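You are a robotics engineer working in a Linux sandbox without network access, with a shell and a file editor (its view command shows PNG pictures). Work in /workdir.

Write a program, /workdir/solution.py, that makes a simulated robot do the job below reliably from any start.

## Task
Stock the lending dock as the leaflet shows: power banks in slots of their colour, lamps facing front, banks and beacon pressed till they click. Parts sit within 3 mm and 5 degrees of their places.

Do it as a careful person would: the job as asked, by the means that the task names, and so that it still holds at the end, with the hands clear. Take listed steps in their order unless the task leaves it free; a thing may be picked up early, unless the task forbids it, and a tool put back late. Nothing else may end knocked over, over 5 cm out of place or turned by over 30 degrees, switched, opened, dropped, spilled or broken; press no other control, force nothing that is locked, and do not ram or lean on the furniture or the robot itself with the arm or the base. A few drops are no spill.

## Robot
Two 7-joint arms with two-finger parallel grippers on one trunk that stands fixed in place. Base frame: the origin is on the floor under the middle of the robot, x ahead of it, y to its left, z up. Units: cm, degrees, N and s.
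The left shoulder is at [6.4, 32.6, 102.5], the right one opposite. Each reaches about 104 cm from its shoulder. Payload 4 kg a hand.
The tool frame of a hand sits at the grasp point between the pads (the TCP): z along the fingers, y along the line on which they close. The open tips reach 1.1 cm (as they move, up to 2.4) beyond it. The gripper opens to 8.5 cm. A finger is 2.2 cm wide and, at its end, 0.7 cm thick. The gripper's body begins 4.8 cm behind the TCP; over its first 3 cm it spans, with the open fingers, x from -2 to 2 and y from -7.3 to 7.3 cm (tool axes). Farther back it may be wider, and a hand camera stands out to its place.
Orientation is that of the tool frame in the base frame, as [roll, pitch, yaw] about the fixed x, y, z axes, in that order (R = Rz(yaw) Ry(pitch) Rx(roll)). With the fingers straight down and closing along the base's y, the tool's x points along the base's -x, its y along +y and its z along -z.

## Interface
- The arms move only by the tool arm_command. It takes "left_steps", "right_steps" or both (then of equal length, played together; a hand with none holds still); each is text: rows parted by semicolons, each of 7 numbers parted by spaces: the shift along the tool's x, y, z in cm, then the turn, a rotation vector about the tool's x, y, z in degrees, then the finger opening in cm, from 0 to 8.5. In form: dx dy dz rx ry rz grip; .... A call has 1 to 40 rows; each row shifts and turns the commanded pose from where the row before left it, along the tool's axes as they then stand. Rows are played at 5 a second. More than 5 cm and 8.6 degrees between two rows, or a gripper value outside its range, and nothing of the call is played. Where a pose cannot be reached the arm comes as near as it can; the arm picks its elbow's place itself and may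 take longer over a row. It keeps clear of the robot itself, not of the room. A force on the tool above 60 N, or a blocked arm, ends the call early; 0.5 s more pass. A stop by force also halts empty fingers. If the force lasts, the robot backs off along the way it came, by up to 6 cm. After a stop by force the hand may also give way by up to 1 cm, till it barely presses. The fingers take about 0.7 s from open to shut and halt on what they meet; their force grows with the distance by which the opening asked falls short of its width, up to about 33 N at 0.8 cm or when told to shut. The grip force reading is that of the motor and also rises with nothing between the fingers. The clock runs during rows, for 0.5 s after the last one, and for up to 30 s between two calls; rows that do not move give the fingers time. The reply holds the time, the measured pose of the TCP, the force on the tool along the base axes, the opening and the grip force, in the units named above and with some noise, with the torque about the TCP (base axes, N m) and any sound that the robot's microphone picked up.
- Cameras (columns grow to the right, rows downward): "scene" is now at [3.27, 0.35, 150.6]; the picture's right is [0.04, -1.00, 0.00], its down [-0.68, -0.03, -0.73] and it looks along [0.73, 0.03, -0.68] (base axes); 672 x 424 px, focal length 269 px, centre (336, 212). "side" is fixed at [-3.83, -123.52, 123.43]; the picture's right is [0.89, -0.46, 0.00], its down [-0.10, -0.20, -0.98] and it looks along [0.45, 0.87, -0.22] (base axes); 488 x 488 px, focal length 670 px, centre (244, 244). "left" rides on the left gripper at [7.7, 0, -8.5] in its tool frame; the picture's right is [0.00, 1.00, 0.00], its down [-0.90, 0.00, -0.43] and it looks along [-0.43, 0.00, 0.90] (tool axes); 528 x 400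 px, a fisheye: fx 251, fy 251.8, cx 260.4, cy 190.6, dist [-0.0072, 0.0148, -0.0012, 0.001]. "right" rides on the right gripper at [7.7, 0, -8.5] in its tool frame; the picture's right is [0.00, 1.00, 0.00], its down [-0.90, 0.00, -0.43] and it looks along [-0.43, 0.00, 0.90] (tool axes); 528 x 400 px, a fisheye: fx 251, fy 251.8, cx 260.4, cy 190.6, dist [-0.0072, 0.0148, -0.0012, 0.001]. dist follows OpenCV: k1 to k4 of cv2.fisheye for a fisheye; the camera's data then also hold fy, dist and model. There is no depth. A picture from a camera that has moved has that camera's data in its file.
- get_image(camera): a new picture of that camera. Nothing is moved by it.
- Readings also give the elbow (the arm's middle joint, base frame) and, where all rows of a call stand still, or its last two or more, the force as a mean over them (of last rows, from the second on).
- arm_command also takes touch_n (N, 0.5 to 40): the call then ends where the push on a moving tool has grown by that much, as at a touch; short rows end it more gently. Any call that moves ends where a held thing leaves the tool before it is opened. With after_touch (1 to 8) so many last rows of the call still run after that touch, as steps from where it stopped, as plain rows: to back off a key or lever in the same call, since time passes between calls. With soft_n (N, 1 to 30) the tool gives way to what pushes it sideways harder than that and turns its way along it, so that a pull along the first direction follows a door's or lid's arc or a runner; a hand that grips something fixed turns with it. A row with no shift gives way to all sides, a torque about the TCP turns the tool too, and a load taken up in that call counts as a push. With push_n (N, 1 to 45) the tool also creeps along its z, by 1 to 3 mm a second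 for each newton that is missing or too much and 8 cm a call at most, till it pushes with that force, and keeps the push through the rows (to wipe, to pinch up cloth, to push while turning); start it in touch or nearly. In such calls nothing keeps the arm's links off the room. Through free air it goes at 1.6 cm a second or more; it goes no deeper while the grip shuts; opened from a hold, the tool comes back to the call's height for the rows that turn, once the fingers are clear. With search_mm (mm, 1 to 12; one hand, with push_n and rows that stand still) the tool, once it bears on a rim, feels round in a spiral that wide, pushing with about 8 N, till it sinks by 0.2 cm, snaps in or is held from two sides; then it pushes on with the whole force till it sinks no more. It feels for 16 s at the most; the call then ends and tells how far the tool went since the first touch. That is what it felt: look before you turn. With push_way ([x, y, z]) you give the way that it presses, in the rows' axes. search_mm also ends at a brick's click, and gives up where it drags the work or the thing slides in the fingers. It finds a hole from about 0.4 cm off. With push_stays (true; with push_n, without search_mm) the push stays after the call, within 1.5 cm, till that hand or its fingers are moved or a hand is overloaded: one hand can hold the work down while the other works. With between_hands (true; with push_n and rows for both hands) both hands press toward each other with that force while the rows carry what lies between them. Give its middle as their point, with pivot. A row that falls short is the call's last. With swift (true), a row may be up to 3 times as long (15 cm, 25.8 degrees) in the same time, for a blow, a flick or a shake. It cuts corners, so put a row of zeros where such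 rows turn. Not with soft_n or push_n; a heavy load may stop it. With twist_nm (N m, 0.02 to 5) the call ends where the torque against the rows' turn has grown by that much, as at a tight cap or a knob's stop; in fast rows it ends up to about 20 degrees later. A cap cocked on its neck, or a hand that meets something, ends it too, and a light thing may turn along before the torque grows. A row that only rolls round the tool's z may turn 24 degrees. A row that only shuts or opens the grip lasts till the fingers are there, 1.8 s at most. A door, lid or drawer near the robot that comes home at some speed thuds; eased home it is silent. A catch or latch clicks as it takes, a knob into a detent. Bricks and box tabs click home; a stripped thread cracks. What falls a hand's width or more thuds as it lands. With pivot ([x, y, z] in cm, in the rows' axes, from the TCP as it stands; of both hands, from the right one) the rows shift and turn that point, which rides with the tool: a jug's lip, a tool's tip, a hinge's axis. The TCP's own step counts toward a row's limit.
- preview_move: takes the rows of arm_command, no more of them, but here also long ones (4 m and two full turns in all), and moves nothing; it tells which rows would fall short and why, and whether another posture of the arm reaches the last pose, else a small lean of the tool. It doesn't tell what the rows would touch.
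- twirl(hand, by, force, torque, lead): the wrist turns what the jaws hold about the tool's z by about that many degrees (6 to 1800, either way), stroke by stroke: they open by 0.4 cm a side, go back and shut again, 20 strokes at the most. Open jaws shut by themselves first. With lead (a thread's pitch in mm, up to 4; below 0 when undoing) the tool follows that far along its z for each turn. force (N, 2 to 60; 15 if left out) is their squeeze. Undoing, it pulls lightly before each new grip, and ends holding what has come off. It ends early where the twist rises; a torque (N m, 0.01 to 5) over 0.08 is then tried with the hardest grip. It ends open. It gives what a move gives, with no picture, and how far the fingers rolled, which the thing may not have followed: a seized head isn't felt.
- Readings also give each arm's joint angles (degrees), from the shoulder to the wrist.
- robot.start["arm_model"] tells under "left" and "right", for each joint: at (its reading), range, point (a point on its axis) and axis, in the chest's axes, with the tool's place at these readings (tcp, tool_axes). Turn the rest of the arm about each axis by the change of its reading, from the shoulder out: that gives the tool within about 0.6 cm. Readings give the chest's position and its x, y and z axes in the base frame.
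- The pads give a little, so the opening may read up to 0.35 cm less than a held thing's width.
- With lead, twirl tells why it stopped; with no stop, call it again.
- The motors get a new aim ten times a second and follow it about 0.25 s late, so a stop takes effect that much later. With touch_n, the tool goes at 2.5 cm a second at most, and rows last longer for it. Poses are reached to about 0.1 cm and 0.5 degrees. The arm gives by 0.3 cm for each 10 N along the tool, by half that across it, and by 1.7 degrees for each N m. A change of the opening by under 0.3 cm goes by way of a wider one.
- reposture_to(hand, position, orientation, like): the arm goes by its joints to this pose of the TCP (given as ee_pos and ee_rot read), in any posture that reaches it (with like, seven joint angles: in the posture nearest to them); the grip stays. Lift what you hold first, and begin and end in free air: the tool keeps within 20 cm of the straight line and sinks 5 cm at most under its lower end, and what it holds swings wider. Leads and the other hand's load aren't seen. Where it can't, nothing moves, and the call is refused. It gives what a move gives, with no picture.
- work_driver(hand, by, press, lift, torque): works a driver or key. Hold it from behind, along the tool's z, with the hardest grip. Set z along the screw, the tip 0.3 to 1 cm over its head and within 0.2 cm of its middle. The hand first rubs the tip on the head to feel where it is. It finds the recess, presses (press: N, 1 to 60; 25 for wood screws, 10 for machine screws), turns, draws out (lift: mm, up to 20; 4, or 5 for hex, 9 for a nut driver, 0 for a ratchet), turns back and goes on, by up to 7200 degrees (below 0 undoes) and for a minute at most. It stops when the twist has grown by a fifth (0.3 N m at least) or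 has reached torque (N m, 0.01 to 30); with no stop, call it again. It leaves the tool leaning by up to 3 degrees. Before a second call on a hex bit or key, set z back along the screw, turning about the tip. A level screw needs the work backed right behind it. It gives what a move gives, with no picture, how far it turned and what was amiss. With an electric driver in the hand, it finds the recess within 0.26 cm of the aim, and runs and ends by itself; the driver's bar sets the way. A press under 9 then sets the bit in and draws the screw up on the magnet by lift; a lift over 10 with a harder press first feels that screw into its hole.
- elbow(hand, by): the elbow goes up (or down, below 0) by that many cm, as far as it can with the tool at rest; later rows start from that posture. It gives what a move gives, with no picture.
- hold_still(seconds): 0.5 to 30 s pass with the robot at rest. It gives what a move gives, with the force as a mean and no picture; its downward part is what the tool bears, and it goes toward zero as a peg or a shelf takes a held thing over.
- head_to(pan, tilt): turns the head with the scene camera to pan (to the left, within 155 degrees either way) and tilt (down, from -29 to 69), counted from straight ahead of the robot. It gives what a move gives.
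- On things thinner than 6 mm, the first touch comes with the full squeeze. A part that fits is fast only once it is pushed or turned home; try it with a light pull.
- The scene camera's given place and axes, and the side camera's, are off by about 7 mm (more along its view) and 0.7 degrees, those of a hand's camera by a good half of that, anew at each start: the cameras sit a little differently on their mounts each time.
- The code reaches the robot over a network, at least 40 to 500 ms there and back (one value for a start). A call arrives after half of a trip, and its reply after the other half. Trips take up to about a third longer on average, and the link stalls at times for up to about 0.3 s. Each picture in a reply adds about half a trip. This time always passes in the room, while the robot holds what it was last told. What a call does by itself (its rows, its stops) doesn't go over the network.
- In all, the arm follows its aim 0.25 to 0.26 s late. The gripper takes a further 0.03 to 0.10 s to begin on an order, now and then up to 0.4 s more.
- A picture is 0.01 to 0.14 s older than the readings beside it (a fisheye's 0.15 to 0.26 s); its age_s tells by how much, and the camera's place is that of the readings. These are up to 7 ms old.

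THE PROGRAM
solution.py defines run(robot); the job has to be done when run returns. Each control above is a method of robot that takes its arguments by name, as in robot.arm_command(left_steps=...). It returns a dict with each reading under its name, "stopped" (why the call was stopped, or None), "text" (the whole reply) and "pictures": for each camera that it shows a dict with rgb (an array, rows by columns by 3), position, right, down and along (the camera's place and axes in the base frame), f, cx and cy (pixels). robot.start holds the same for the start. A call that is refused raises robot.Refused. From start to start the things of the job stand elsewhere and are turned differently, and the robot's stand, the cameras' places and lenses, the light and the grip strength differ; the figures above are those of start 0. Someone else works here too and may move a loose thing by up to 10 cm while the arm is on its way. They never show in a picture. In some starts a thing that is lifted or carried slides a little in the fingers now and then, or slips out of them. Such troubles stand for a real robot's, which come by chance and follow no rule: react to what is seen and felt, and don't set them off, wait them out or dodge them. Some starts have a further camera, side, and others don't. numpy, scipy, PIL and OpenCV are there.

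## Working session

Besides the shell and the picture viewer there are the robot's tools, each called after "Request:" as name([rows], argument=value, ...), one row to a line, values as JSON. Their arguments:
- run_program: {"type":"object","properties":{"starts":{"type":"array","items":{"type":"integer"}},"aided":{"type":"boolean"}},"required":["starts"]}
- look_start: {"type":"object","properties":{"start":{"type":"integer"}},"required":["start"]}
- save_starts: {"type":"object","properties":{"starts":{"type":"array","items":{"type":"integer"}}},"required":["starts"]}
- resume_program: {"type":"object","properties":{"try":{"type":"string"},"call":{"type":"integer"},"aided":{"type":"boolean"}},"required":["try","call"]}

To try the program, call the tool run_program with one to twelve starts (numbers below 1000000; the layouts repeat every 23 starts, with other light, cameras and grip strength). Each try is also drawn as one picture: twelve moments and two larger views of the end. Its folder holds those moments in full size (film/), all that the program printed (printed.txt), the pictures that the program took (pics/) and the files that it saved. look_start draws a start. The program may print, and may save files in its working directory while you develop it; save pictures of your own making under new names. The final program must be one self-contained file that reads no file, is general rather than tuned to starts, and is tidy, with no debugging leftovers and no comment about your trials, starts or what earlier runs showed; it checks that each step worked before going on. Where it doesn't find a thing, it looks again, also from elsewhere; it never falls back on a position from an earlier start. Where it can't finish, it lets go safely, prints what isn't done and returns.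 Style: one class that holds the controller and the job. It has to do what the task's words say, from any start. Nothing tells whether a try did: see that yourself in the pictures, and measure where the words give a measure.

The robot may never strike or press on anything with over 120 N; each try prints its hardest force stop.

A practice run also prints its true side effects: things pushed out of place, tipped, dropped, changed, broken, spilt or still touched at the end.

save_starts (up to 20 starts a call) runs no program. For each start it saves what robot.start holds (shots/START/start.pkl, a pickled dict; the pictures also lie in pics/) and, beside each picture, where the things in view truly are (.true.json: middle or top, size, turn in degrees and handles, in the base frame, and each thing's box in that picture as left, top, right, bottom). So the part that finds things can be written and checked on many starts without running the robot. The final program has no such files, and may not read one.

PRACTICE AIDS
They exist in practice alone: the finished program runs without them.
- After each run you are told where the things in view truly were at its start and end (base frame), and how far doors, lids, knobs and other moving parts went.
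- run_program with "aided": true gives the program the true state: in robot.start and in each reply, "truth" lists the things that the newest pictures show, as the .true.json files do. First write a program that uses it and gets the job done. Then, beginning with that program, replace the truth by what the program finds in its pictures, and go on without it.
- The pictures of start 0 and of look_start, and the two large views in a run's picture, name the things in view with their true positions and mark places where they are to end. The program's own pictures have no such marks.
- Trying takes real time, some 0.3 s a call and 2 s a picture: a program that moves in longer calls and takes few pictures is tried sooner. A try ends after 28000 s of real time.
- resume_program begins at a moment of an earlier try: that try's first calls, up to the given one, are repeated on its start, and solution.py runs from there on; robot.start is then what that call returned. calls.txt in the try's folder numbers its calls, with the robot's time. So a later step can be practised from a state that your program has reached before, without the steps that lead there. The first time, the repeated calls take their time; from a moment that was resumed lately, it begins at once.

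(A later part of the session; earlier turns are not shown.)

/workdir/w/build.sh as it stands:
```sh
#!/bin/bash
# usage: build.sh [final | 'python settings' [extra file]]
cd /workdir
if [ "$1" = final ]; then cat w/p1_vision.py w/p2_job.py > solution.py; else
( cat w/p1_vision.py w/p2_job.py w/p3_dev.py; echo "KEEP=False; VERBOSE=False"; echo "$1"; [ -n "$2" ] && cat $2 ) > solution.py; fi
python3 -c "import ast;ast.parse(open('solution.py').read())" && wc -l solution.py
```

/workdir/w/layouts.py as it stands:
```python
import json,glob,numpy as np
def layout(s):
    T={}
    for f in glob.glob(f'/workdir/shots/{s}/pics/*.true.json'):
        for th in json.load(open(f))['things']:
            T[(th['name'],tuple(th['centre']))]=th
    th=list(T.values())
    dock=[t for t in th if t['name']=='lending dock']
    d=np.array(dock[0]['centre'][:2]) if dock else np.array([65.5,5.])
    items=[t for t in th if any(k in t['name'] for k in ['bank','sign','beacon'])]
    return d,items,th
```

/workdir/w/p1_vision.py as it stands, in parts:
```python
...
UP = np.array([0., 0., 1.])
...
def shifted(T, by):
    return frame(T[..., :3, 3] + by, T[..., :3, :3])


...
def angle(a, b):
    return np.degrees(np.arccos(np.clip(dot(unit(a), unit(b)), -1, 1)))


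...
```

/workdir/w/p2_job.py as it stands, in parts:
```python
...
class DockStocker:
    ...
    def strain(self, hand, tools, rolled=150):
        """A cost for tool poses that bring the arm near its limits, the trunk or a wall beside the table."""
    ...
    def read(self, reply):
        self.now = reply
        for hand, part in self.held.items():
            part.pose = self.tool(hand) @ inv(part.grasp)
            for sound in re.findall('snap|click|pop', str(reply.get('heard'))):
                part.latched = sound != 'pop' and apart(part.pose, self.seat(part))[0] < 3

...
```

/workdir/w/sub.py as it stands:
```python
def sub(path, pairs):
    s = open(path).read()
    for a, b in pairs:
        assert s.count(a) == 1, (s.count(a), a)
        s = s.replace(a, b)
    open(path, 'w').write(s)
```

```bash
cd /workdir; sed -n 421,830p w/p2_job.py
```

```text
        self.take_stock([overview, *views])
        for first, second in itertools.combinations(range(len(SEATS)), 2):
            one, other = self.parts[first], self.parts[second]
            if one.name == other.name and one.pose is not None and other.pose is not None:
                if (one.pose[1, 3] > other.pose[1, 3]) != (SEATS[first][1][1] > SEATS[second][1][1]):
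                    self.parts[first], self.parts[second] = other, one

    def find_again(self, part):
        """Look for a part from the head, then close up where it seems to be or was last, then all round the dock."""
        spots = [] if part.pose is None else [part.pose[:3, 3]]
        spots += list(placed(self.dock.pose, np.array([(6, 20, 0), (6, -20, 0), (-20, 20, 0), (-20, -20, 0)])))
        overview = self.look('scene')
        self.search(part, [overview])
        for _ in range(len(spots) + 2):
            if part.pose is None and not spots:
                break
            spot = spots.pop(0) if part.pose is None else part.pose[:3, 3]
            spot = np.append(spot[:2], min(spot[2], self.table_height() + 8))
            views = [overview, *self.look_round('left' if spot[1] > 0 else 'right', spot)]
            part.pose = None
            self.take_stock(views)
            if part.pose is not None and norm(part.pose[:2, 3] - spot[:2]) < 8:
                return
        part.pose = None

    def follow_dock(self, hand):
        """Look for the dock all round its place, with the head and this free hand."""
        before, seated = self.dock.pose, [part for part in self.parts if part.seated]
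        self.park(OTHER[hand])
        views = [self.look('scene'), *self.look_round(hand, before[:3, 3])]
        poses = before @ level_poses(np.mgrid[-12:13:1.5, -12:13:1.5, -20:21:10])
        self.place_dock(climb(self.dock, poses, self.staged(views, self.dock, *seated), (.5, .5, 0, 0, 0, 3)))
        pose, _, share = fit(self.dock, self.dock.pose, self.staged(views[1:], self.dock), (.5, .5, .02, .01, .01, 1))
        self.place_dock(pose if share > .5 else before)

    def confirm(self, part, views):
        """Refine a resting part's pose on staged close pictures; false if they don't show it there."""
        spread = (.5, .5, .1, .3, .3, 3) if part.pose[2, 2] > .995 else (.15, .15, .15, 1, 1, 1)
        pose, _, share = fit(part, part.pose, views, spread)
        if share > .5:
            part.pose = pose
        return share > .5

    def measure_hold(self, hand, views):
        """Measure how the part sits in the fingers; gives how far it has slid and the share of its outline found.

        Most likely it has not slid at all, and least likely deeper into the hand.
        """
        part, tool = self.held[hand], self.tool(hand)
        views, results = self.staged(views, part), []
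        for sideways, down in [(0, 0), *itertools.product((0, -.8, .8), (0, .7, 1.4, 2.1, -.7))]:
            start = shifted(part.pose, tool[:3, 0] * sideways + tool[:3, 2] * down)
            spread = (.5, .1, .5, .1, 3, .1) if results else (.1, .1, .1, .1, .4, .1)
            pose, _, share = fit(part, start, views, spread, reaches=(10, 5, 3, 2) if results else (4, 2), pivot=tool)
            inward = (part.pose[:3, 3] - pose[:3, 3]) @ tool[:3, 2]
            results.append((share - .06 * bool(results) - .6 * max(0, inward - .2), pose))
            if results[-1][0] > .8:
                break
        share, pose = max(results, key=lambda result: result[0])
        slid = apart(part.pose, pose)[0]
        if share > .3:
            part.pose, part.grasp = pose, inv(pose) @ tool
            self.tell_facing(part, views)
        return slid, share

    # ------------------------------------------------------------ choosing grasps

    def seat_poses(self, part):
        """The poses in which a part counts as seated, with a cost; the round beacon may be turned if need be."""
        turns = range(0, 360, 30) if part.name == 'beacon' else [0]
        return [(self.seat(part) @ frame(R=turn('z', by)), 40 * (by > 0) + 20 * (by % 90 > 0)) for by in turns]

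    def reach_costs(self, hand, tools):
        lean = angle(tools[:, :3, 2], -UP)
        return self.strain(hand, tools) + self.strain(hand, shifted(tools, 11 * UP)) + np.maximum(lean / 2, 6 * lean - 340)

    def access_costs(self, tools, widths, spare, things, least):
        """A cost for how narrowly the opened hand gets to these grasps and away from them."""
        shapes = {width: hand_boxes(width, spare) for width in set(widths)}
        boxes = np.array([shapes[width] for width in widths])
        gaps = [clearance(drawn_back(tools, distance), boxes, things) for distance in (0, 2, 4.5, HOVER)]
        return crowding(np.min(gaps, 0), least, least + .25)

    def seating(self, hand, part, grasps, widths, costs, surcharge=lambda some: 0):
        """The cheapest of the grasps with which the hand can seat the part: total cost, index and the seat's pose."""
        things, options = self.things(part), []
        glance = angle(placed(grasps, HAND_CAMERA[None])[:, 0] + 5 * UP, UP)
        for seat, extra in self.seat_poses(part):
            tools = seat @ grasps
            quick = costs + extra + self.reach_costs(hand, tools) + .6 * np.maximum(0, 20 - glance)
            if not options or quick.min() < min(option[0] for option in options):
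                options.append((*cheapest(quick, lambda some: surcharge(some) + self.access_costs(
                    tools[some], widths[some], NARROW, things, .1)), seat))
        return min(options, key=lambda option: option[0])

    def passing_costs(self, giving, taking, width_given, width_taken):
        """A cost for how narrowly one hand's grasps, in the part's frame, leave room for the other hand's grasp."""
        shapes = {width: hand_boxes(width, SPARE) for width in {*width_given, width_taken}}
        boxes, taker = np.array([shapes[width] for width in width_given]), shapes[width_taken]
        gaps = [clearance(backed_off(giving, one), boxes, [Record(pose=backed_off(taking, other), boxes=taker)])
                for one, other in ((0, 0), (0, 4), (0, 10), (4, 0), (10, 0))]
        return crowding(np.min(gaps, 0), 1, 3)

    def plan_pick(self, part):
        """The hand, grasp, width and room beside the fingers for picking a part up; none if no hand can get it.

        Best is a grasp that also seats it, next one that lets the other hand take it, last any that gets it out.
        Grasps like those that have missed it are shunned.
        """
        grasps, widths, costs = grasps_of(part)
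        tools, things, plans = part.pose @ grasps, self.things(part), []

        def access(some, spare=SPARE, least=.08):
            return self.access_costs(tools[some], widths[some], spare, things, least)

        shunned = sum(100 * ramp(angle(tools[:, :3, 2], missed), 50, 10) for missed in part.missed)
        picking = {hand: costs + shunned + self.reach_costs(hand, tools)
                   + 10 * (1 - HANDS[hand] * np.tanh(part.pose[1, 3] / 30)) for hand in HANDS}
        for hand in HANDS:
            plans.append((*self.seating(hand, part, grasps, widths, picking[hand], access)[:2], hand, SPARE))
        for hand in HANDS if min(plans)[0] > PASSING else ():
            cost, taken, _ = self.seating(OTHER[hand], part, grasps, widths, costs)
            total = picking[hand] + cost + PASSING
            plans.append((*cheapest(total, lambda some: access(some) + self.passing_costs(
                grasps[some], grasps[taken], widths[some], widths[taken])), hand, SPARE))
        for hand in HANDS if min(plans)[0] >= IMPOSSIBLE else ():
            plans.append((*cheapest(picking[hand], lambda some: 3 * access(some, NARROW, 0)), hand, NARROW))
        cost, best, hand, spare = min(plans)
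        return (hand, grasps[best], widths[best], spare) if cost < IMPOSSIBLE else None

    def plan_passing(self, giver, part):
        """The other hand's grasp and its width, and the part's pose in the air at which the two hands meet."""
        taker = OTHER[giver]
        grasps, widths, costs = grasps_of(part)
        cost, best, _ = self.seating(taker, part, grasps, widths, costs, lambda some: self.passing_costs(
            grasps[some], part.grasp, widths[some], part.width))
        places = np.mgrid[-18:-7:10, -8:9:16, 22:31:8].reshape(3, -1).T + (self.dock.pose[0, 3], 0, self.table_height())
        meetings = frame(places[:, None], self.orientations[:4000]).reshape(-1, 4, 4)
        tools = {giver: meetings @ part.grasp, taker: meetings @ grasps[best]}
        costs = sum(self.strain(hand, tools[hand]) + self.strain(hand, backed_off(tools[hand], 12))
                    + .3 * angle(tools[hand][:, :3, 2], np.array([.4, -HANDS[hand], -1])) for hand in HANDS)
        things = self.things(part)
        total, meeting = cheapest(costs, lambda some: sum(
            crowding(clearance(backed_off(tools[hand][some], back), hand_boxes(WIDE_OPEN), things), 3, 6)
            for hand in HANDS for back in (0, 12)))
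        if cost + total >= IMPOSSIBLE:
            raise RuntimeError('the hands find no way to pass it')
        return grasps[best], widths[best], meetings[meeting]

    def pushes(self, part):
        """The free pushes for a part that lies on the table, each with a cost for how hard it is to pick up then."""
        grasps, widths, costs = grasps_of(part)
        tools, things = part.pose @ grasps, self.things(part, self.table)
        above_table = self.access_costs(tools, widths, SPARE, [self.table], .08) < IMPOSSIBLE
        some = np.flatnonzero(above_table & (tools[:, 2, 2] < -.7))
        some = some[::len(some) // 60 + 1]
        for heading, length in itertools.product(range(0, 360, 10), (5, 10, 16)):
            push = length * turn('z', heading)[:, 0]
            gaps = clearance(shifted(part.pose, np.linspace(UP, UP + push, 12)), part.boxes, things)
            rubbing = max(0, min(gaps[0], .3) - gaps.min())
            if rubbing < 1:
                ends = shifted(tools[some], push)
                picking = costs[some] + np.minimum(*(self.reach_costs(hand, ends) for hand in HANDS))
                picking += self.access_costs(ends, widths[some], SPARE + .5, things, .5)
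                yield picking.min(initial=IMPOSSIBLE) + 200 * rubbing + 20 * max(0, 7 - gaps[-1]), push

    def plan_shove(self, part):
        """The hand, its pose with the shut finger tips on the table behind a part, and the push."""
        things, body, plans = self.things(part, self.table), extent(part), [(IMPOSSIBLE,)]
        middle, turns = body.mean(0), self.orientations[self.orientations[:, 2, 2] < -.8]
        on_table = body[:, 2].min() < self.table_height() + 1
        pushes = sorted(self.pushes(part), key=lambda push: push[0]) if on_table else []
        for aside, (outlook, push), hand in itertools.product((0, -1, 1), pushes, HANDS):
            ahead = unit(push)
            tip = middle + aside * np.cross(UP, ahead) + (np.min((body - middle) @ ahead) - 1.8) * ahead
            tools = frame(np.append(tip[:2], self.table_height()) - finger_tip(0) * turns[:, :, 2], turns)
            shifts = [*np.linspace(10 * UP, 0, 4), *np.linspace(0, push + ahead, 4)[1:]]
            stations = [shifted(tools, by) for by in shifts]
            costs = outlook + 40 * abs(aside) + self.reach_costs(hand, tools) + self.reach_costs(hand, stations[-1])
            if costs.min() < min(plans)[0]:
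                cost, best = cheapest(costs, lambda some: crowding(np.min(
                    [clearance(station[some], hand_boxes(0), things) for station in stations], 0), .2, 1.5))
                plans.append((cost, len(plans), hand, tools[best], push + ahead))
        if min(plans)[0] >= IMPOSSIBLE:
            raise RuntimeError('no hand can get at it')
        return min(plans)[2:]

    # ------------------------------------------------------------ handling a part

    def shove(self, part):
        """Push a part that no hand can grasp to a better spot, with the finger tips just over the table."""
        hand, tool, push = self.plan_shove(part)
        self.park(OTHER[hand])
        self.fingers(hand, .2)
        self.travel(hand, shifted(tool, 10 * UP))
        if self.move(hand, shifted(tool, 2 * UP), 2, touch_n=4):
            self.move_up(hand, -2.5, .3, touch_n=3)
            self.move_up(hand, .2)
            self.move(hand, shifted(self.tool(hand), push), 2, touch_n=8)
            self.move(hand, shifted(self.tool(hand), -unit(push)))
        self.move_up(hand, 10)

    def close_on(self, hand, part, grasp, width):
        """Bring the open fingers round the part, feeling for anything in the way, and shut them."""
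        start, goal, opening = self.tool(hand), part.pose @ grasp, self.grip[hand]
        if self.move(hand, goal, 2, touch_n=6):
            self.settle(hand, goal, .1)
        elif apart(self.tool(hand), goal)[0] < .5:
            self.move(hand, shifted(self.tool(hand), .3 * unit(start[:3, 3] - goal[:3, 3])))
        else:
            self.move(hand, start)
            raise RuntimeError('the fingers met something on the way to it')
        self.fingers(hand, 0)
        if abs(self.now[hand + '_opening'] - width) > min(.6, .7 * width):
            self.fingers(hand, opening)
            self.move(hand, start)
            raise RuntimeError('the fingers did not get it')
        part.grasp, part.width, self.held = grasp, width, {hand: part}

    @contextlib.contextmanager
    def attempting(self, part, grasp):
        """Note the grasp's direction as a miss unless the steps within succeed."""
        part.missed.append((part.pose @ grasp)[:3, 2])
        yield
        part.missed.pop()

    def pick(self, part, just_found):
        """Take a close look at the part from over the grasp, and grasp it; gives the hand."""
        for _ in range(3):
            plan = self.plan_pick(part)
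            if plan is None:
                self.shove(part)
                raise RuntimeError('it had to be pushed to where it can be grasped')
            hand, grasp, width, spare = plan
            self.park(OTHER[hand])
            self.grip[hand] = min(WIDE_OPEN, width + 2 * spare)
            with self.attempting(part, grasp):
                self.travel(hand, drawn_back(part.pose @ grasp, HOVER))
            views = self.staged([self.look(hand)], part)
            if not self.confirm(part, views) and not just_found:
                raise RuntimeError('it is not where it was')
            if not self.tell_facing(part, views):
                break
        else:
            raise RuntimeError('its front is not to be told from its back')
        with self.attempting(part, grasp):
            self.move(hand, drawn_back(part.pose @ grasp, HOVER / 2 + 1))
            self.close_on(hand, part, grasp, width)
        part.missed.clear()
        return hand

    def pass_over(self, giver, part):
        taker = OTHER[giver]
        grasp, width, meeting = self.plan_passing(giver, part)
        self.park(taker)
        self.travel(giver, meeting @ part.grasp)
        self.grip[taker] = min(WIDE_OPEN, width + 2.5)
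        self.travel(taker, backed_off(meeting @ grasp, 12))
        self.move(taker, backed_off(meeting @ grasp, 8))
        self.measure_hold(giver, [self.look(hand) for hand in HANDS])
        if apart(part.pose, meeting)[1] > 45:
            self.move(taker, backed_off(meeting @ grasp, 12))
            return giver
        self.move(taker, backed_off(part.pose @ grasp, 6))
        given = part.width
        self.close_on(taker, part, grasp, width)
        self.fingers(giver, given + 2 * SPARE)
        self.move(giver, backed_off(self.tool(giver), 12))
        self.park(giver)
        return taker

    def line_up(self, hand, part, seat, thorough):
        """Hold the part over its seat, and measure it and the dock in the same pictures. Gives the seat's pose."""
        in_dock, spread = inv(self.dock.pose) @ seat, (.15, .15, .1, .01, .01, .2)
        for again in (False, True):
            if again:
                self.follow_dock(OTHER[hand])
            self.travel(hand, shifted(self.dock.pose @ in_dock, (self.depth(part) + 2.2) * UP) @ part.grasp)
            views = [self.look(hand)]
            pose, _, share = fit(self.dock, self.dock.pose, self.staged(views, self.dock), spread, reaches=(5, 3, 2))
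            if share > .6:
                self.place_dock(pose)
                break
        slid, share = self.measure_hold(hand, views) if part.marks and not thorough else (np.inf, 0)
        if slid > .3 or share < .6 or part.facing[0] < part.facing[1:].max() + 6:
            views.append(self.look_at(OTHER[hand], part.pose[:3, 3], (-1, .8 * HANDS[OTHER[hand]], .6), 27))
            self.read(self.robot.hold_still(seconds=.5))
            self.check_hold(hand)
            self.measure_hold(hand, [self.look(hand), views[1]])
        return self.dock.pose @ in_dock

    def insert(self, hand, part, seat):
        """Feel the part into its slot and press it home; false if that fails."""
        above = shifted(seat @ part.grasp, (self.depth(part) + .4) * UP)
        if not self.move(hand, above, 2, touch_n=5):
            return False
        self.settle(hand, above, .05)
        self.move_up(hand, -1.2, .4, touch_n=5)
        if self.height(part) > self.depth(part) - .4:
            down = (-self.tool(hand)[2, :3]).tolist()
            self.play(hand, [self.tool(hand)] * 2, push_n=10, search_mm=6, push_way=down)
        return self.press_home(hand, part)

    def press_home(self, hand, part):
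        """Press a part that is in its slot till it clicks, the sign till it stands; failing that, draw it out."""
        if self.height(part) < self.depth(part) - .4 and not part.latched:
            self.move_up(hand, -self.height(part) - 1.8, .7, touch_n=7 if part.name == 'sign' else 16)
        if part.latched or part.name == 'sign' and self.height(part) < .35:
            return True
        self.move_up(hand, self.depth(part) + 1.5 - self.height(part), 1, touch_n=20)
        return False

    def release(self, hand, spare):
        self.held.pop(hand, None)
        if self.grip[hand] == 0:
            self.fingers(hand, self.now[hand + '_opening'] + 2 * spare)
            self.move(hand, drawn_back(self.tool(hand), HOVER), 2)

    def set_down(self, hand):
        """Lower what the hand holds onto a free spot of the table."""
        part = self.held[hand]
        part.width = self.now[hand + '_opening']
        self.park(OTHER[hand])
        low = extent(part)[:, 2].min()
        spots = np.mgrid[-26:-10:4, -32:33:4, 0:1].reshape(3, -1).T + self.dock.pose[:3, 3] * (1, 1, 0)
        tools = frame(spots + (self.table_height() + 4 + self.tool(hand)[2, 3] - low) * UP, self.tool(hand)[:3, :3])
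        gap = self.room(hand, tools, self.things(part, self.table) + self.limb(OTHER[hand]))
        self.travel(hand, tools[np.argmin(self.strain(hand, tools) + crowding(gap, 1, 8))])
        self.move_up(hand, -8, 1, touch_n=4)

    def free_hands(self):
        """Put down whatever is held, and park both hands."""
        for hand in HANDS:
            if hand in self.held and self.now[hand + '_opening'] > .15:
                with contextlib.suppress(RuntimeError, self.robot.Refused):
                    self.set_down(hand)
            self.release(hand, SPARE)
        for hand in HANDS:
            self.park(hand)

    def carry(self, hand, part):
        """Lift a grasped part and put it into its seat; gives the hand that then holds it."""
        part.latched = False
        if not self.move_up(hand, 4, 1.5, touch_n=20):
            self.release(hand, NARROW)
            raise RuntimeError('it does not come free')
        for attempt in range(5):
            cost, _, seat = self.seating(hand, part, part.grasp[None], np.array([part.width]), np.zeros(1))
            if cost > 2 * PASSING:
                hand = self.pass_over(hand, part)
                continue
            seat = self.line_up(hand, part, seat, attempt > 0)
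            if apart(part.pose, seat)[1] < 30 and self.insert(hand, part, seat):
                return hand
        raise RuntimeError('it does not go into its seat')

    def bring(self, part, just_found):
        """Take one part from where it is to its seat, and see that it stays there."""
        hand = self.pick(part, just_found)
        if not (self.is_in_seat(part) and self.press_home(hand, part)):
            hand = self.carry(hand, part)
        self.release(hand, NARROW)
        part.pose, part.grasp = self.seat(part), None
        if not (self.confirm(part, self.staged([self.look(hand)], part)) and self.is_home(part)):
            raise RuntimeError('it is not to be seen in its seat')
        self.park(OTHER[hand])

    # ------------------------------------------------------------ the job

    def stock(self, part):
        """Seat a part, looking for it anew after each mishap."""
        for attempt in range(8):
            try:
                if attempt or part.pose is None:
                    self.free_hands()
                    self.find_again(part)
                if part.pose is None:
                    raise RuntimeError('it is not to be seen')
                if not self.is_home(part):
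                    self.bring(part, attempt > 0)
                part.pose, part.seated = self.seat(part), True
                return
            except (RuntimeError, self.robot.Refused) as mishap:
                print(f'{part.name}: {mishap}')
        raise RuntimeError(f'the {part.name} part could not be seated')

    def run(self):
        try:
            for hand in HANDS:
                self.unwind(hand)
                self.park(hand)
            self.survey()
            for part in self.parts:
                self.stock(part)
        except (RuntimeError, self.robot.Refused) as mishap:
            print(f'Stopped: {mishap}')
        with contextlib.suppress(RuntimeError, self.robot.Refused):
            self.free_hands()
        undone = [part.name for part in self.parts if not part.seated]
        print('Not in the dock: ' + ', '.join(undone) if undone else 'The dock is stocked.')


def run(robot):
    DockStocker(robot).run()
```

```bash
cd /workdir; python3 - <<'E'
exec(open('w/sub.py').read())
sub('w/p2_job.py', [("""        lean = angle(tools[:, :3, 2], -UP)
        return self.strain(hand, tools) + self.strain(hand, shifted(tools, 11 * UP)) + np.maximum(lean / 2, 6 * lean - 340)
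""", """        lean = angle(tools[:, :3, 2], -UP)
        leaning = np.maximum(lean / 2, 6 * lean - 340)
        return self.strain(hand, tools) + self.strain(hand, shifted(tools, 11 * UP)) + leaning
""")])
E
cat w/t5.py; cat w/p3_dev.py; nproc
```

```text
import sys,time,pickle; sys.path.insert(0,'/workdir/w')
exec(open('/workdir/w/p1_vision.py').read()); exec(open('/workdir/w/p2_job.py').read())
from layouts import layout
np.set_printoptions(suppress=True,linewidth=200,precision=2)
def world(s):
    job=DockStocker(Record(start=pickle.load(open(f'/workdir/shots/{s}/start.pkl','rb'))))
    d,items,th=layout(s); job.dock.pose=frame((*d,77.5)); job.table.pose[:2,3]=d; TN={'sign':'dock sign','beacon':'ready beacon'}
    pose=lambda t:frame(t['centre'],turn('z',t['yaw']+90))
    for n,p in enumerate(job.parts):
        c=[t for t in items if TN.get(p.name,p.name+' power') in t['name']]
        p.pose=pose((min if n in (0,1,3) else max)(c,key=lambda t:t['centre'][1]))
    job.racks[0].pose=job.parts[7].pose@frame((-8.7,0,-4.7)); job.racks[1].pose=job.parts[6].pose@frame((8.8,0,-2.9))
    for t in th:
        if 'leaflet' in t['name']: job.leaflet.pose=pose(t)@frame((-9.7,0,78-t['centre'][2])) if abs(t['yaw']+90)<45 else None
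    st=job.now; j=DockStocker(Record(start=st,get_image=lambda camera:st)); v=j.look('scene'); j.search(j.dock,[v]); j.find_leaflet(v)
    job.leaflet.pose=job.dock.pose@inv(j.dock.pose)@j.leaflet.pose
    return job
if __name__=='__main__':
  for s in eval(sys.argv[1]):
    job=world(s); o=[]; t0=time.time()
    for p in job.parts:
        try:
            h,G,w,_=job.plan_pick(p); c=job.seating(h,p,G[None],np.array([w]),np.zeros(1))
            o.append(f"{h[0]}{w:g}:{angle(G[:3,2],-UP):.0f},{G[2,3]:.1f},{c[0]:.0f}")
        except TypeError as e: o.append('FAIL')
        p.pose=job.seat(p)
    print(s,*o,job.leaflet.pose is not None,round(time.time()-t0))


# ================================================================ DEVELOPMENT ONLY
import pickle, time, traceback
np.set_printoptions(suppress=True, linewidth=220, precision=2)
_LOG = open('log.txt', 'w')
_TN = {'sign': 'dock sign', 'beacon': 'ready beacon', 'dock': 'lending dock'}
_print = print
def log(*a): _LOG.write(' '.join(map(str, a)) + '\n'); _LOG.flush()
def print(*a): log('PRINT', *a); _print(*a)
def P6(T): return None if T is None else np.round([*T[:3, 3], *to_rotvec(T[:3, :3])], 2)
def _state(j):
    th = [j.table, j.dock, j.leaflet, *j.racks, *j.parts]
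    return dict(mounts=j.mounts, whites=j.whites, grip=j.grip, held={h: [q is p for q in j.parts].index(True) for h, p in j.held.items()},
                things=[{k: v for k, v in vars(t).items() if k in ('pose', 'facing', 'grasp', 'width', 'seated')} for t in th])
class Spy:
    def __init__(s, r): s.r = r; s.start = r.start; s.Refused = r.Refused; s.n = 0; s.truth = []; s.job = None; s.calls = 0
    def __getattr__(s, name):
        def call(**kw):
            s.calls += 1
            try: r = getattr(s.r, name)(**kw)
            except s.Refused as e: log('   REFUSED', name, e); raise
            if name == 'get_image':
                s.n += 1; s.truth = r.get('truth', [])
                if KEEP: pickle.dump((r, s.job.now, _state(s.job)), open(f'shot_{s.n:03d}.pkl', 'wb'))
                log(f'   pic {s.n} call {s.calls}', kw['camera'])
            elif name == 'preview_move':
                if any('short' in k for k in r): log('   PREVIEW', r['text'][:400])
            else:
                odd = [l[:90] for l in r['text'].split('\n') if not l.startswith(('left_', 'right_', 'chest', 'head ', 'clock', 'stops so', 'hardest press', 'left joints', 'right joints'))]
                h = kw.get('hand') or ('left' if 'left_steps' in kw else 'right')
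                if 'left_elbow' in r and s.job and s.job.dock.pose is not None and r['left_elbow'][1] - s.job.table.pose[1, 3] > 66: log('DROPP elbow out', r['left_elbow'], s.job.table.pose[1, 3])
                if odd: log('   !', s.calls, r['clock'], h, odd, r[h + '_ee_pos'], r[h + '_wrist_force'], r[h + '_opening'])
            return r
        return call
def _err(job, part):
    c = [t for t in job.robot.truth if _TN.get(part.name, part.name + ' power') in t['name']]
    if not c or part.pose is None: return ''
    t = min(c, key=lambda t: norm(t['centre'] - part.pose[:3, 3]))
    return f"err {np.round(part.pose[:3, 3] - t['centre'], 2)} yaw {wrap(np.degrees(np.arctan2(-part.pose[0, 1], part.pose[1, 1])) - t['yaw'] - 90):.1f} tilt {angle(part.pose[:3, 2], UP):.1f}/{t['tilt']}"
def _wrap(name, after):
    f = getattr(DockStocker, name)
    def g(self, *a, **k):
        t = time.process_time(); r = f(self, *a, **k); m = after(self, r, *a)
        if m is not None: log(f"{self.now['clock']:6.1f} {name}({time.process_time() - t:.1f}s)", m)
        return r
    setattr(DockStocker, name, g)
_fit = fit
def fit(*a, **k):
    r = _fit(*a, **k); fit.share = round(r[2], 2); return r
_support = support
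def support(t, poses, *a):
    r = _support(t, poses, *a)
    if len(poses) == 1: support.seen.append((round(r[0][0] / max(r[1][0], 1), 2), getattr(fit, 'share', 0)))
    return r
support.seen = []
def _seen():
    o = ' '.join(f'{a}/{b}' for a, b in support.seen[-2:]); support.seen = []; return o
_wrap('search', lambda s, r, t, v: f'{t.name} {P6(t.pose)} {np.round(t.facing)} {_err(s, t)} [{_seen()}]')
_wrap('survey', lambda s, r: f"dock {P6(s.dock.pose)} mounts {' '.join(str(P6(m)) for m in s.mounts.values())}")
_wrap('plan_pick', lambda s, r, p: f'{p.name} {r[0]} at {r[1][:3, 3]} z {r[1][:3, 2]} cam {r[1][:3, 0]} w {r[2]} {r[3]}' if r else 'NO GRASP')
_wrap('plan_shove', lambda s, r, p: f'SHOVE {p.name} {r[0]} at {r[1][:3, 3]} z {r[1][:3, 2]} push {r[2]}')
_wrap('plan_passing', lambda s, r, h, p: f'at {r[0][:3, 3]} z {r[0][:3, 2]} cam {r[0][:3, 0]} w {r[1]} meet {P6(r[2])}')
_wrap('confirm', lambda s, r, p, v: f'{p.name} {r} {fit.share} {np.round(p.facing)} {_err(s, p)}')
_wrap('measure_hold', lambda s, r, h, v: f'{len(v)} views slid {r[0]:.2f} share {r[1]:.2f} G {s.held[h].grasp[:3, 3]} {np.round(s.held[h].facing)} {_err(s, s.held[h])}')
_wrap('follow_dock', lambda s, r, h: f'DROPP FOLLOW {fit.share} {P6(s.dock.pose)} true {[(t["centre"], t["yaw"]) for t in s.robot.truth if "lending" in t["name"]]}')
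_wrap('route', lambda s, r, h, g: f'DROPP NO ROUTE {h} from {P6(s.tool(h))} to {P6(g)}' if r is None else (lambda gap: f'DROPP tight route {h} {gap:.2f}' if gap < .6 else None)(s.room(h, r, s.obstacles(h)).min()))
_wrap('line_up', lambda s, r, h, p, *a: f'dock {P6(s.dock.pose)}')
_wrap('insert', lambda s, r, h, p, seat: f"{r} click {p.latched} off {np.round(p.pose[:3, 3] - seat[:3, 3], 2)} F {s.now[h + '_wrist_force']}")
_wrap('unwind', lambda s, r, h: f"{h} {s.now[h + '_joint angles']}")
_wrap('travel', lambda s, r, h, g: f"{h} {np.round(g[:3, 3])} z {g[:3, 2]} j {np.round(s.now[h + '_joint angles']).astype(int)} off {np.round(apart(s.tool(h), g), 1)}" if VERBOSE else None)
def run(robot):
    spy = Spy(robot); job = spy.job = DockStocker(spy)
    try: job.run()
    except Exception: log(traceback.format_exc()); raise
    log('END', job.now['clock'], 'cpu', time.process_time())
2
```

```bash
cd /workdir; w/build.sh final; time python3 w/t5.py "range(23)" 2>&1 | cut -c1-220 | tail -60
```

```text
1330 solution.py
0 r6:5,4.0,3 r6:10,4.0,20 l6:10,4.0,18 r6:15,4.0,10 l6:0,4.0,10 l6:0,4.0,10 r2.5:10,1.8,6 l0.6:10,1.1,27 True 3
1 r6:10,4.0,9 r6:0,4.0,10 l6:0,4.0,10 r6:0,4.0,0 l6:0,4.0,10 l6:0,4.0,10 r2.5:0,1.8,0 l0.6:30,3.9,15 True 4
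2 r6:15,4.0,8 r6:20,4.5,25 l6:5,4.0,13 r6:5,4.0,3 l6:0,4.0,10 l6:0,4.0,10 r2.5:20,1.7,10 l0.6:50,3.8,50 True 3
3 r6:0,4.0,0 r6:0,4.0,10 l6:0,4.0,10 r6:0,4.0,0 l6:0,4.0,10 l6:0,4.0,10 r2.5:0,1.8,0 l0.6:15,3.9,8 True 3
4 r6:0,4.0,0 r6:0,4.0,10 l6:5,4.0,16 r6:0,4.0,0 l6:0,4.0,10 l6:0,4.0,10 r2.5:0,1.8,0 l0.6:0,3.9,0 True 3
5 r6:10,4.0,9 r6:0,4.0,10 l6:0,4.0,10 r6:0,4.0,0 l6:0,4.0,10 l6:0,4.0,10 r2.5:0,1.8,0 l0.6:30,3.9,15 True 4
6 r6:20,4.0,14 r6:5,4.0,16 l6:15,4.0,22 r6:0,4.0,0 l6:20,4.5,20 l6:10,4.0,15 r2.5:10,1.8,6 l0.6:60,4.4,64 True 5
7 r6:0,4.0,0 r6:0,4.0,10 l6:0,4.0,10 r6:0,4.0,0 l6:0,4.0,10 l6:0,4.0,10 r2.5:0,1.8,0 l0.6:15,3.9,8 True 3
8 r6:0,4.0,0 r6:0,4.0,10 l6:0,4.0,10 r6:0,4.0,0 l6:0,4.0,10 l6:0,4.0,10 r2.5:0,1.8,0 l0.6:0,3.9,0 True 4
9 r6:10,4.0,5 r6:0,4.0,10 l6:0,4.0,10 r6:0,4.0,0 l6:0,4.0,10 l6:0,4.0,10 r2.5:0,1.8,0 r0.6:30,3.9,15 True 4
10 r6:0,4.0,0 r6:0,4.0,10 l6:0,4.0,10 r6:0,4.0,0 l6:0,4.0,10 l6:0,4.0,10 r2.5:0,1.8,0 l0.6:0,3.9,0 True 3
11 r6:5,4.0,6 r6:0,4.0,10 l6:0,4.0,10 r6:0,4.0,0 l6:0,4.0,10 l6:0,4.0,10 r2.5:0,1.8,0 l0.6:15,3.9,8 True 3
12 r6:0,4.0,0 r6:0,4.0,10 l6:0,4.0,10 r6:0,4.0,0 l6:0,4.0,10 l6:0,4.0,10 r2.5:0,1.8,0 l0.6:15,3.9,8 True 4
13 r6:0,4.0,0 r6:0,4.0,10 l6:0,4.0,10 r6:0,4.0,0 l6:0,4.0,10 l6:0,4.0,10 r2.5:0,2.3,0 l0.6:0,3.9,0 True 3
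14 r6:0,4.0,0 r6:5,4.0,13 l6:5,4.0,13 r6:15,4.0,8 l6:0,4.0,14 l6:0,4.0,10 r2.5:5,1.8,3 r0.6:30,3.9,24 True 3
15 r6:10,4.0,9 r6:0,4.0,10 l6:0,4.0,10 r6:0,4.0,0 l6:0,4.0,10 l6:0,4.0,10 r2.5:0,1.8,0 l0.6:30,3.9,15 True 3
16 r6:5,4.0,4 r6:0,4.0,10 l6:0,4.0,10 r6:0,4.0,0 l6:0,4.0,10 l6:0,4.0,10 r2.5:0,1.8,0 l0.6:20,3.9,13 True 3
17 r6:0,4.0,0 r6:10,4.0,16 l6:10,4.0,19 r6:15,4.0,10 l6:0,4.0,10 l6:0,4.0,10 r2.5:5,1.8,7 l0.6:0,3.9,0 True 3
18 r6:15,4.0,12 l6:20,4.5,20 l6:0,4.0,16 r6:10,4.0,5 l6:0,4.0,10 l6:0,4.0,10 l2.5:25,2.2,13 l0.6:50,3.8,50 True 3
19 r6:0,4.0,0 r6:5,4.0,13 l6:5,4.0,14 r6:0,4.0,0 l6:0,4.0,10 l6:0,4.0,10 r2.5:5,1.8,3 l0.6:15,1.4,27 True 3
20 r6:5,4.0,6 r6:0,4.0,10 l6:0,4.0,10 r6:0,4.5,0 l6:0,4.0,10 l6:0,4.0,10 r2.5:0,1.8,0 l0.6:15,3.9,8 True 3
21 r6:0,4.0,6 r6:5,4.0,16 l6:15,4.0,22 r6:10,4.0,6 l6:20,4.5,20 l6:10,4.0,15 r2.5:10,1.8,6 l0.6:60,4.6,64 True 5
22 r6:0,4.0,0 r6:0,4.0,10 l6:0,4.0,10 r6:0,4.0,0 l6:0,4.0,10 l6:0,4.0,10 r2.5:0,1.8,0 l0.6:0,3.9,0 True 3
real	1m46.693s
user	1m43.417s
sys	0m3.532s
```

```bash
cd /workdir; w/build.sh "KEEP=True; VERBOSE=False"; cat w/brief.py; cat w/x_drop.py; ls; df -h /workdir | tail -1
```

```text
1408 solution.py
# only the unusual lines of logs
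import sys,re,glob,numpy as np
for run in sys.argv[1:]:
  for d in sorted(glob.glob(f'/workdir/runs/{run}*')):
    print('==',d.split('/')[-1]); pic=0
    for l in open(d+'/log.txt'):
        l=l.rstrip(); m=re.match(r'\s+pic (\d+)',l)
        if m: pic=m[1]; continue
        e=re.search(r'err \[([^\]]*)\]',l); err=np.abs(np.array(e[1].split(),float)).max() if e else 0
        odd=err>.33 or re.search('PRINT|END|REFUSED|PREVIEW|DROPP|Trace|Error|plan_passing|first touch|blocked|thud|False',l) and 'True click False' not in l
        if 'insert' in l and 'True click False' in l: odd=abs(float(re.search(r'off \[([^\]]*)\]',l)[1].split()[2]))>.25
        m=re.search(r'slid ([\d.]+) share ([\d.]+)',l)
        if m and (float(m[1])>.3 or float(m[2])<.65): odd=True
        m=re.search(r'confirm\S* \w+ True ([\d.]+)',l)
        if m and float(m[1])<.6: odd=True
        m=re.search(r'search\(([\d.]+)s',l)
        if m and float(m[1])>9: odd=True
        if 'unwind' in l and float(l.split()[0])>30: odd=True
        if l.startswith('   !') and not re.search('heard: snap|changed by as much',l): odd=True
        if odd: print(f'[{pic}]',re.sub(r'\s+',' ',l)[:190])

_line_up = DockStocker.line_up
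def line_up(self, hand, part, seat, thorough):
    k = [p is part for p in self.parts].index(True)
    if k in DROP and not getattr(part, 'dropped', False):
        part.dropped = True
        rnd = np.random.default_rng(int(abs(self.robot.start['left_ee_pos'][0]) * 100) + k + SEED)
        poses = self.route(hand, shifted(seat, (self.depth(part) + 2.2) * UP) @ part.grasp)
        f = rnd.uniform(*FRACTION)
        self.play(hand, [*self.way(self.tool(hand), poses[0], 3), *poses[1:max(1, int(f * len(poses)))]])
        log('DROPPING', part.name, round(f, 2), P6(part.pose))
        held, self.held = self.held, {}
        self.fingers(hand, part.width + .8); self.play(hand, [self.tool(hand)] * 3); self.held = held
        self.fingers(hand, 0)
    return _line_up(self, hand, part, seat, thorough)
DockStocker.line_up = line_up
pics
runs
shots
solution.py
start0
w
/dev/vda        252G  6.7G   75G   9% /
```

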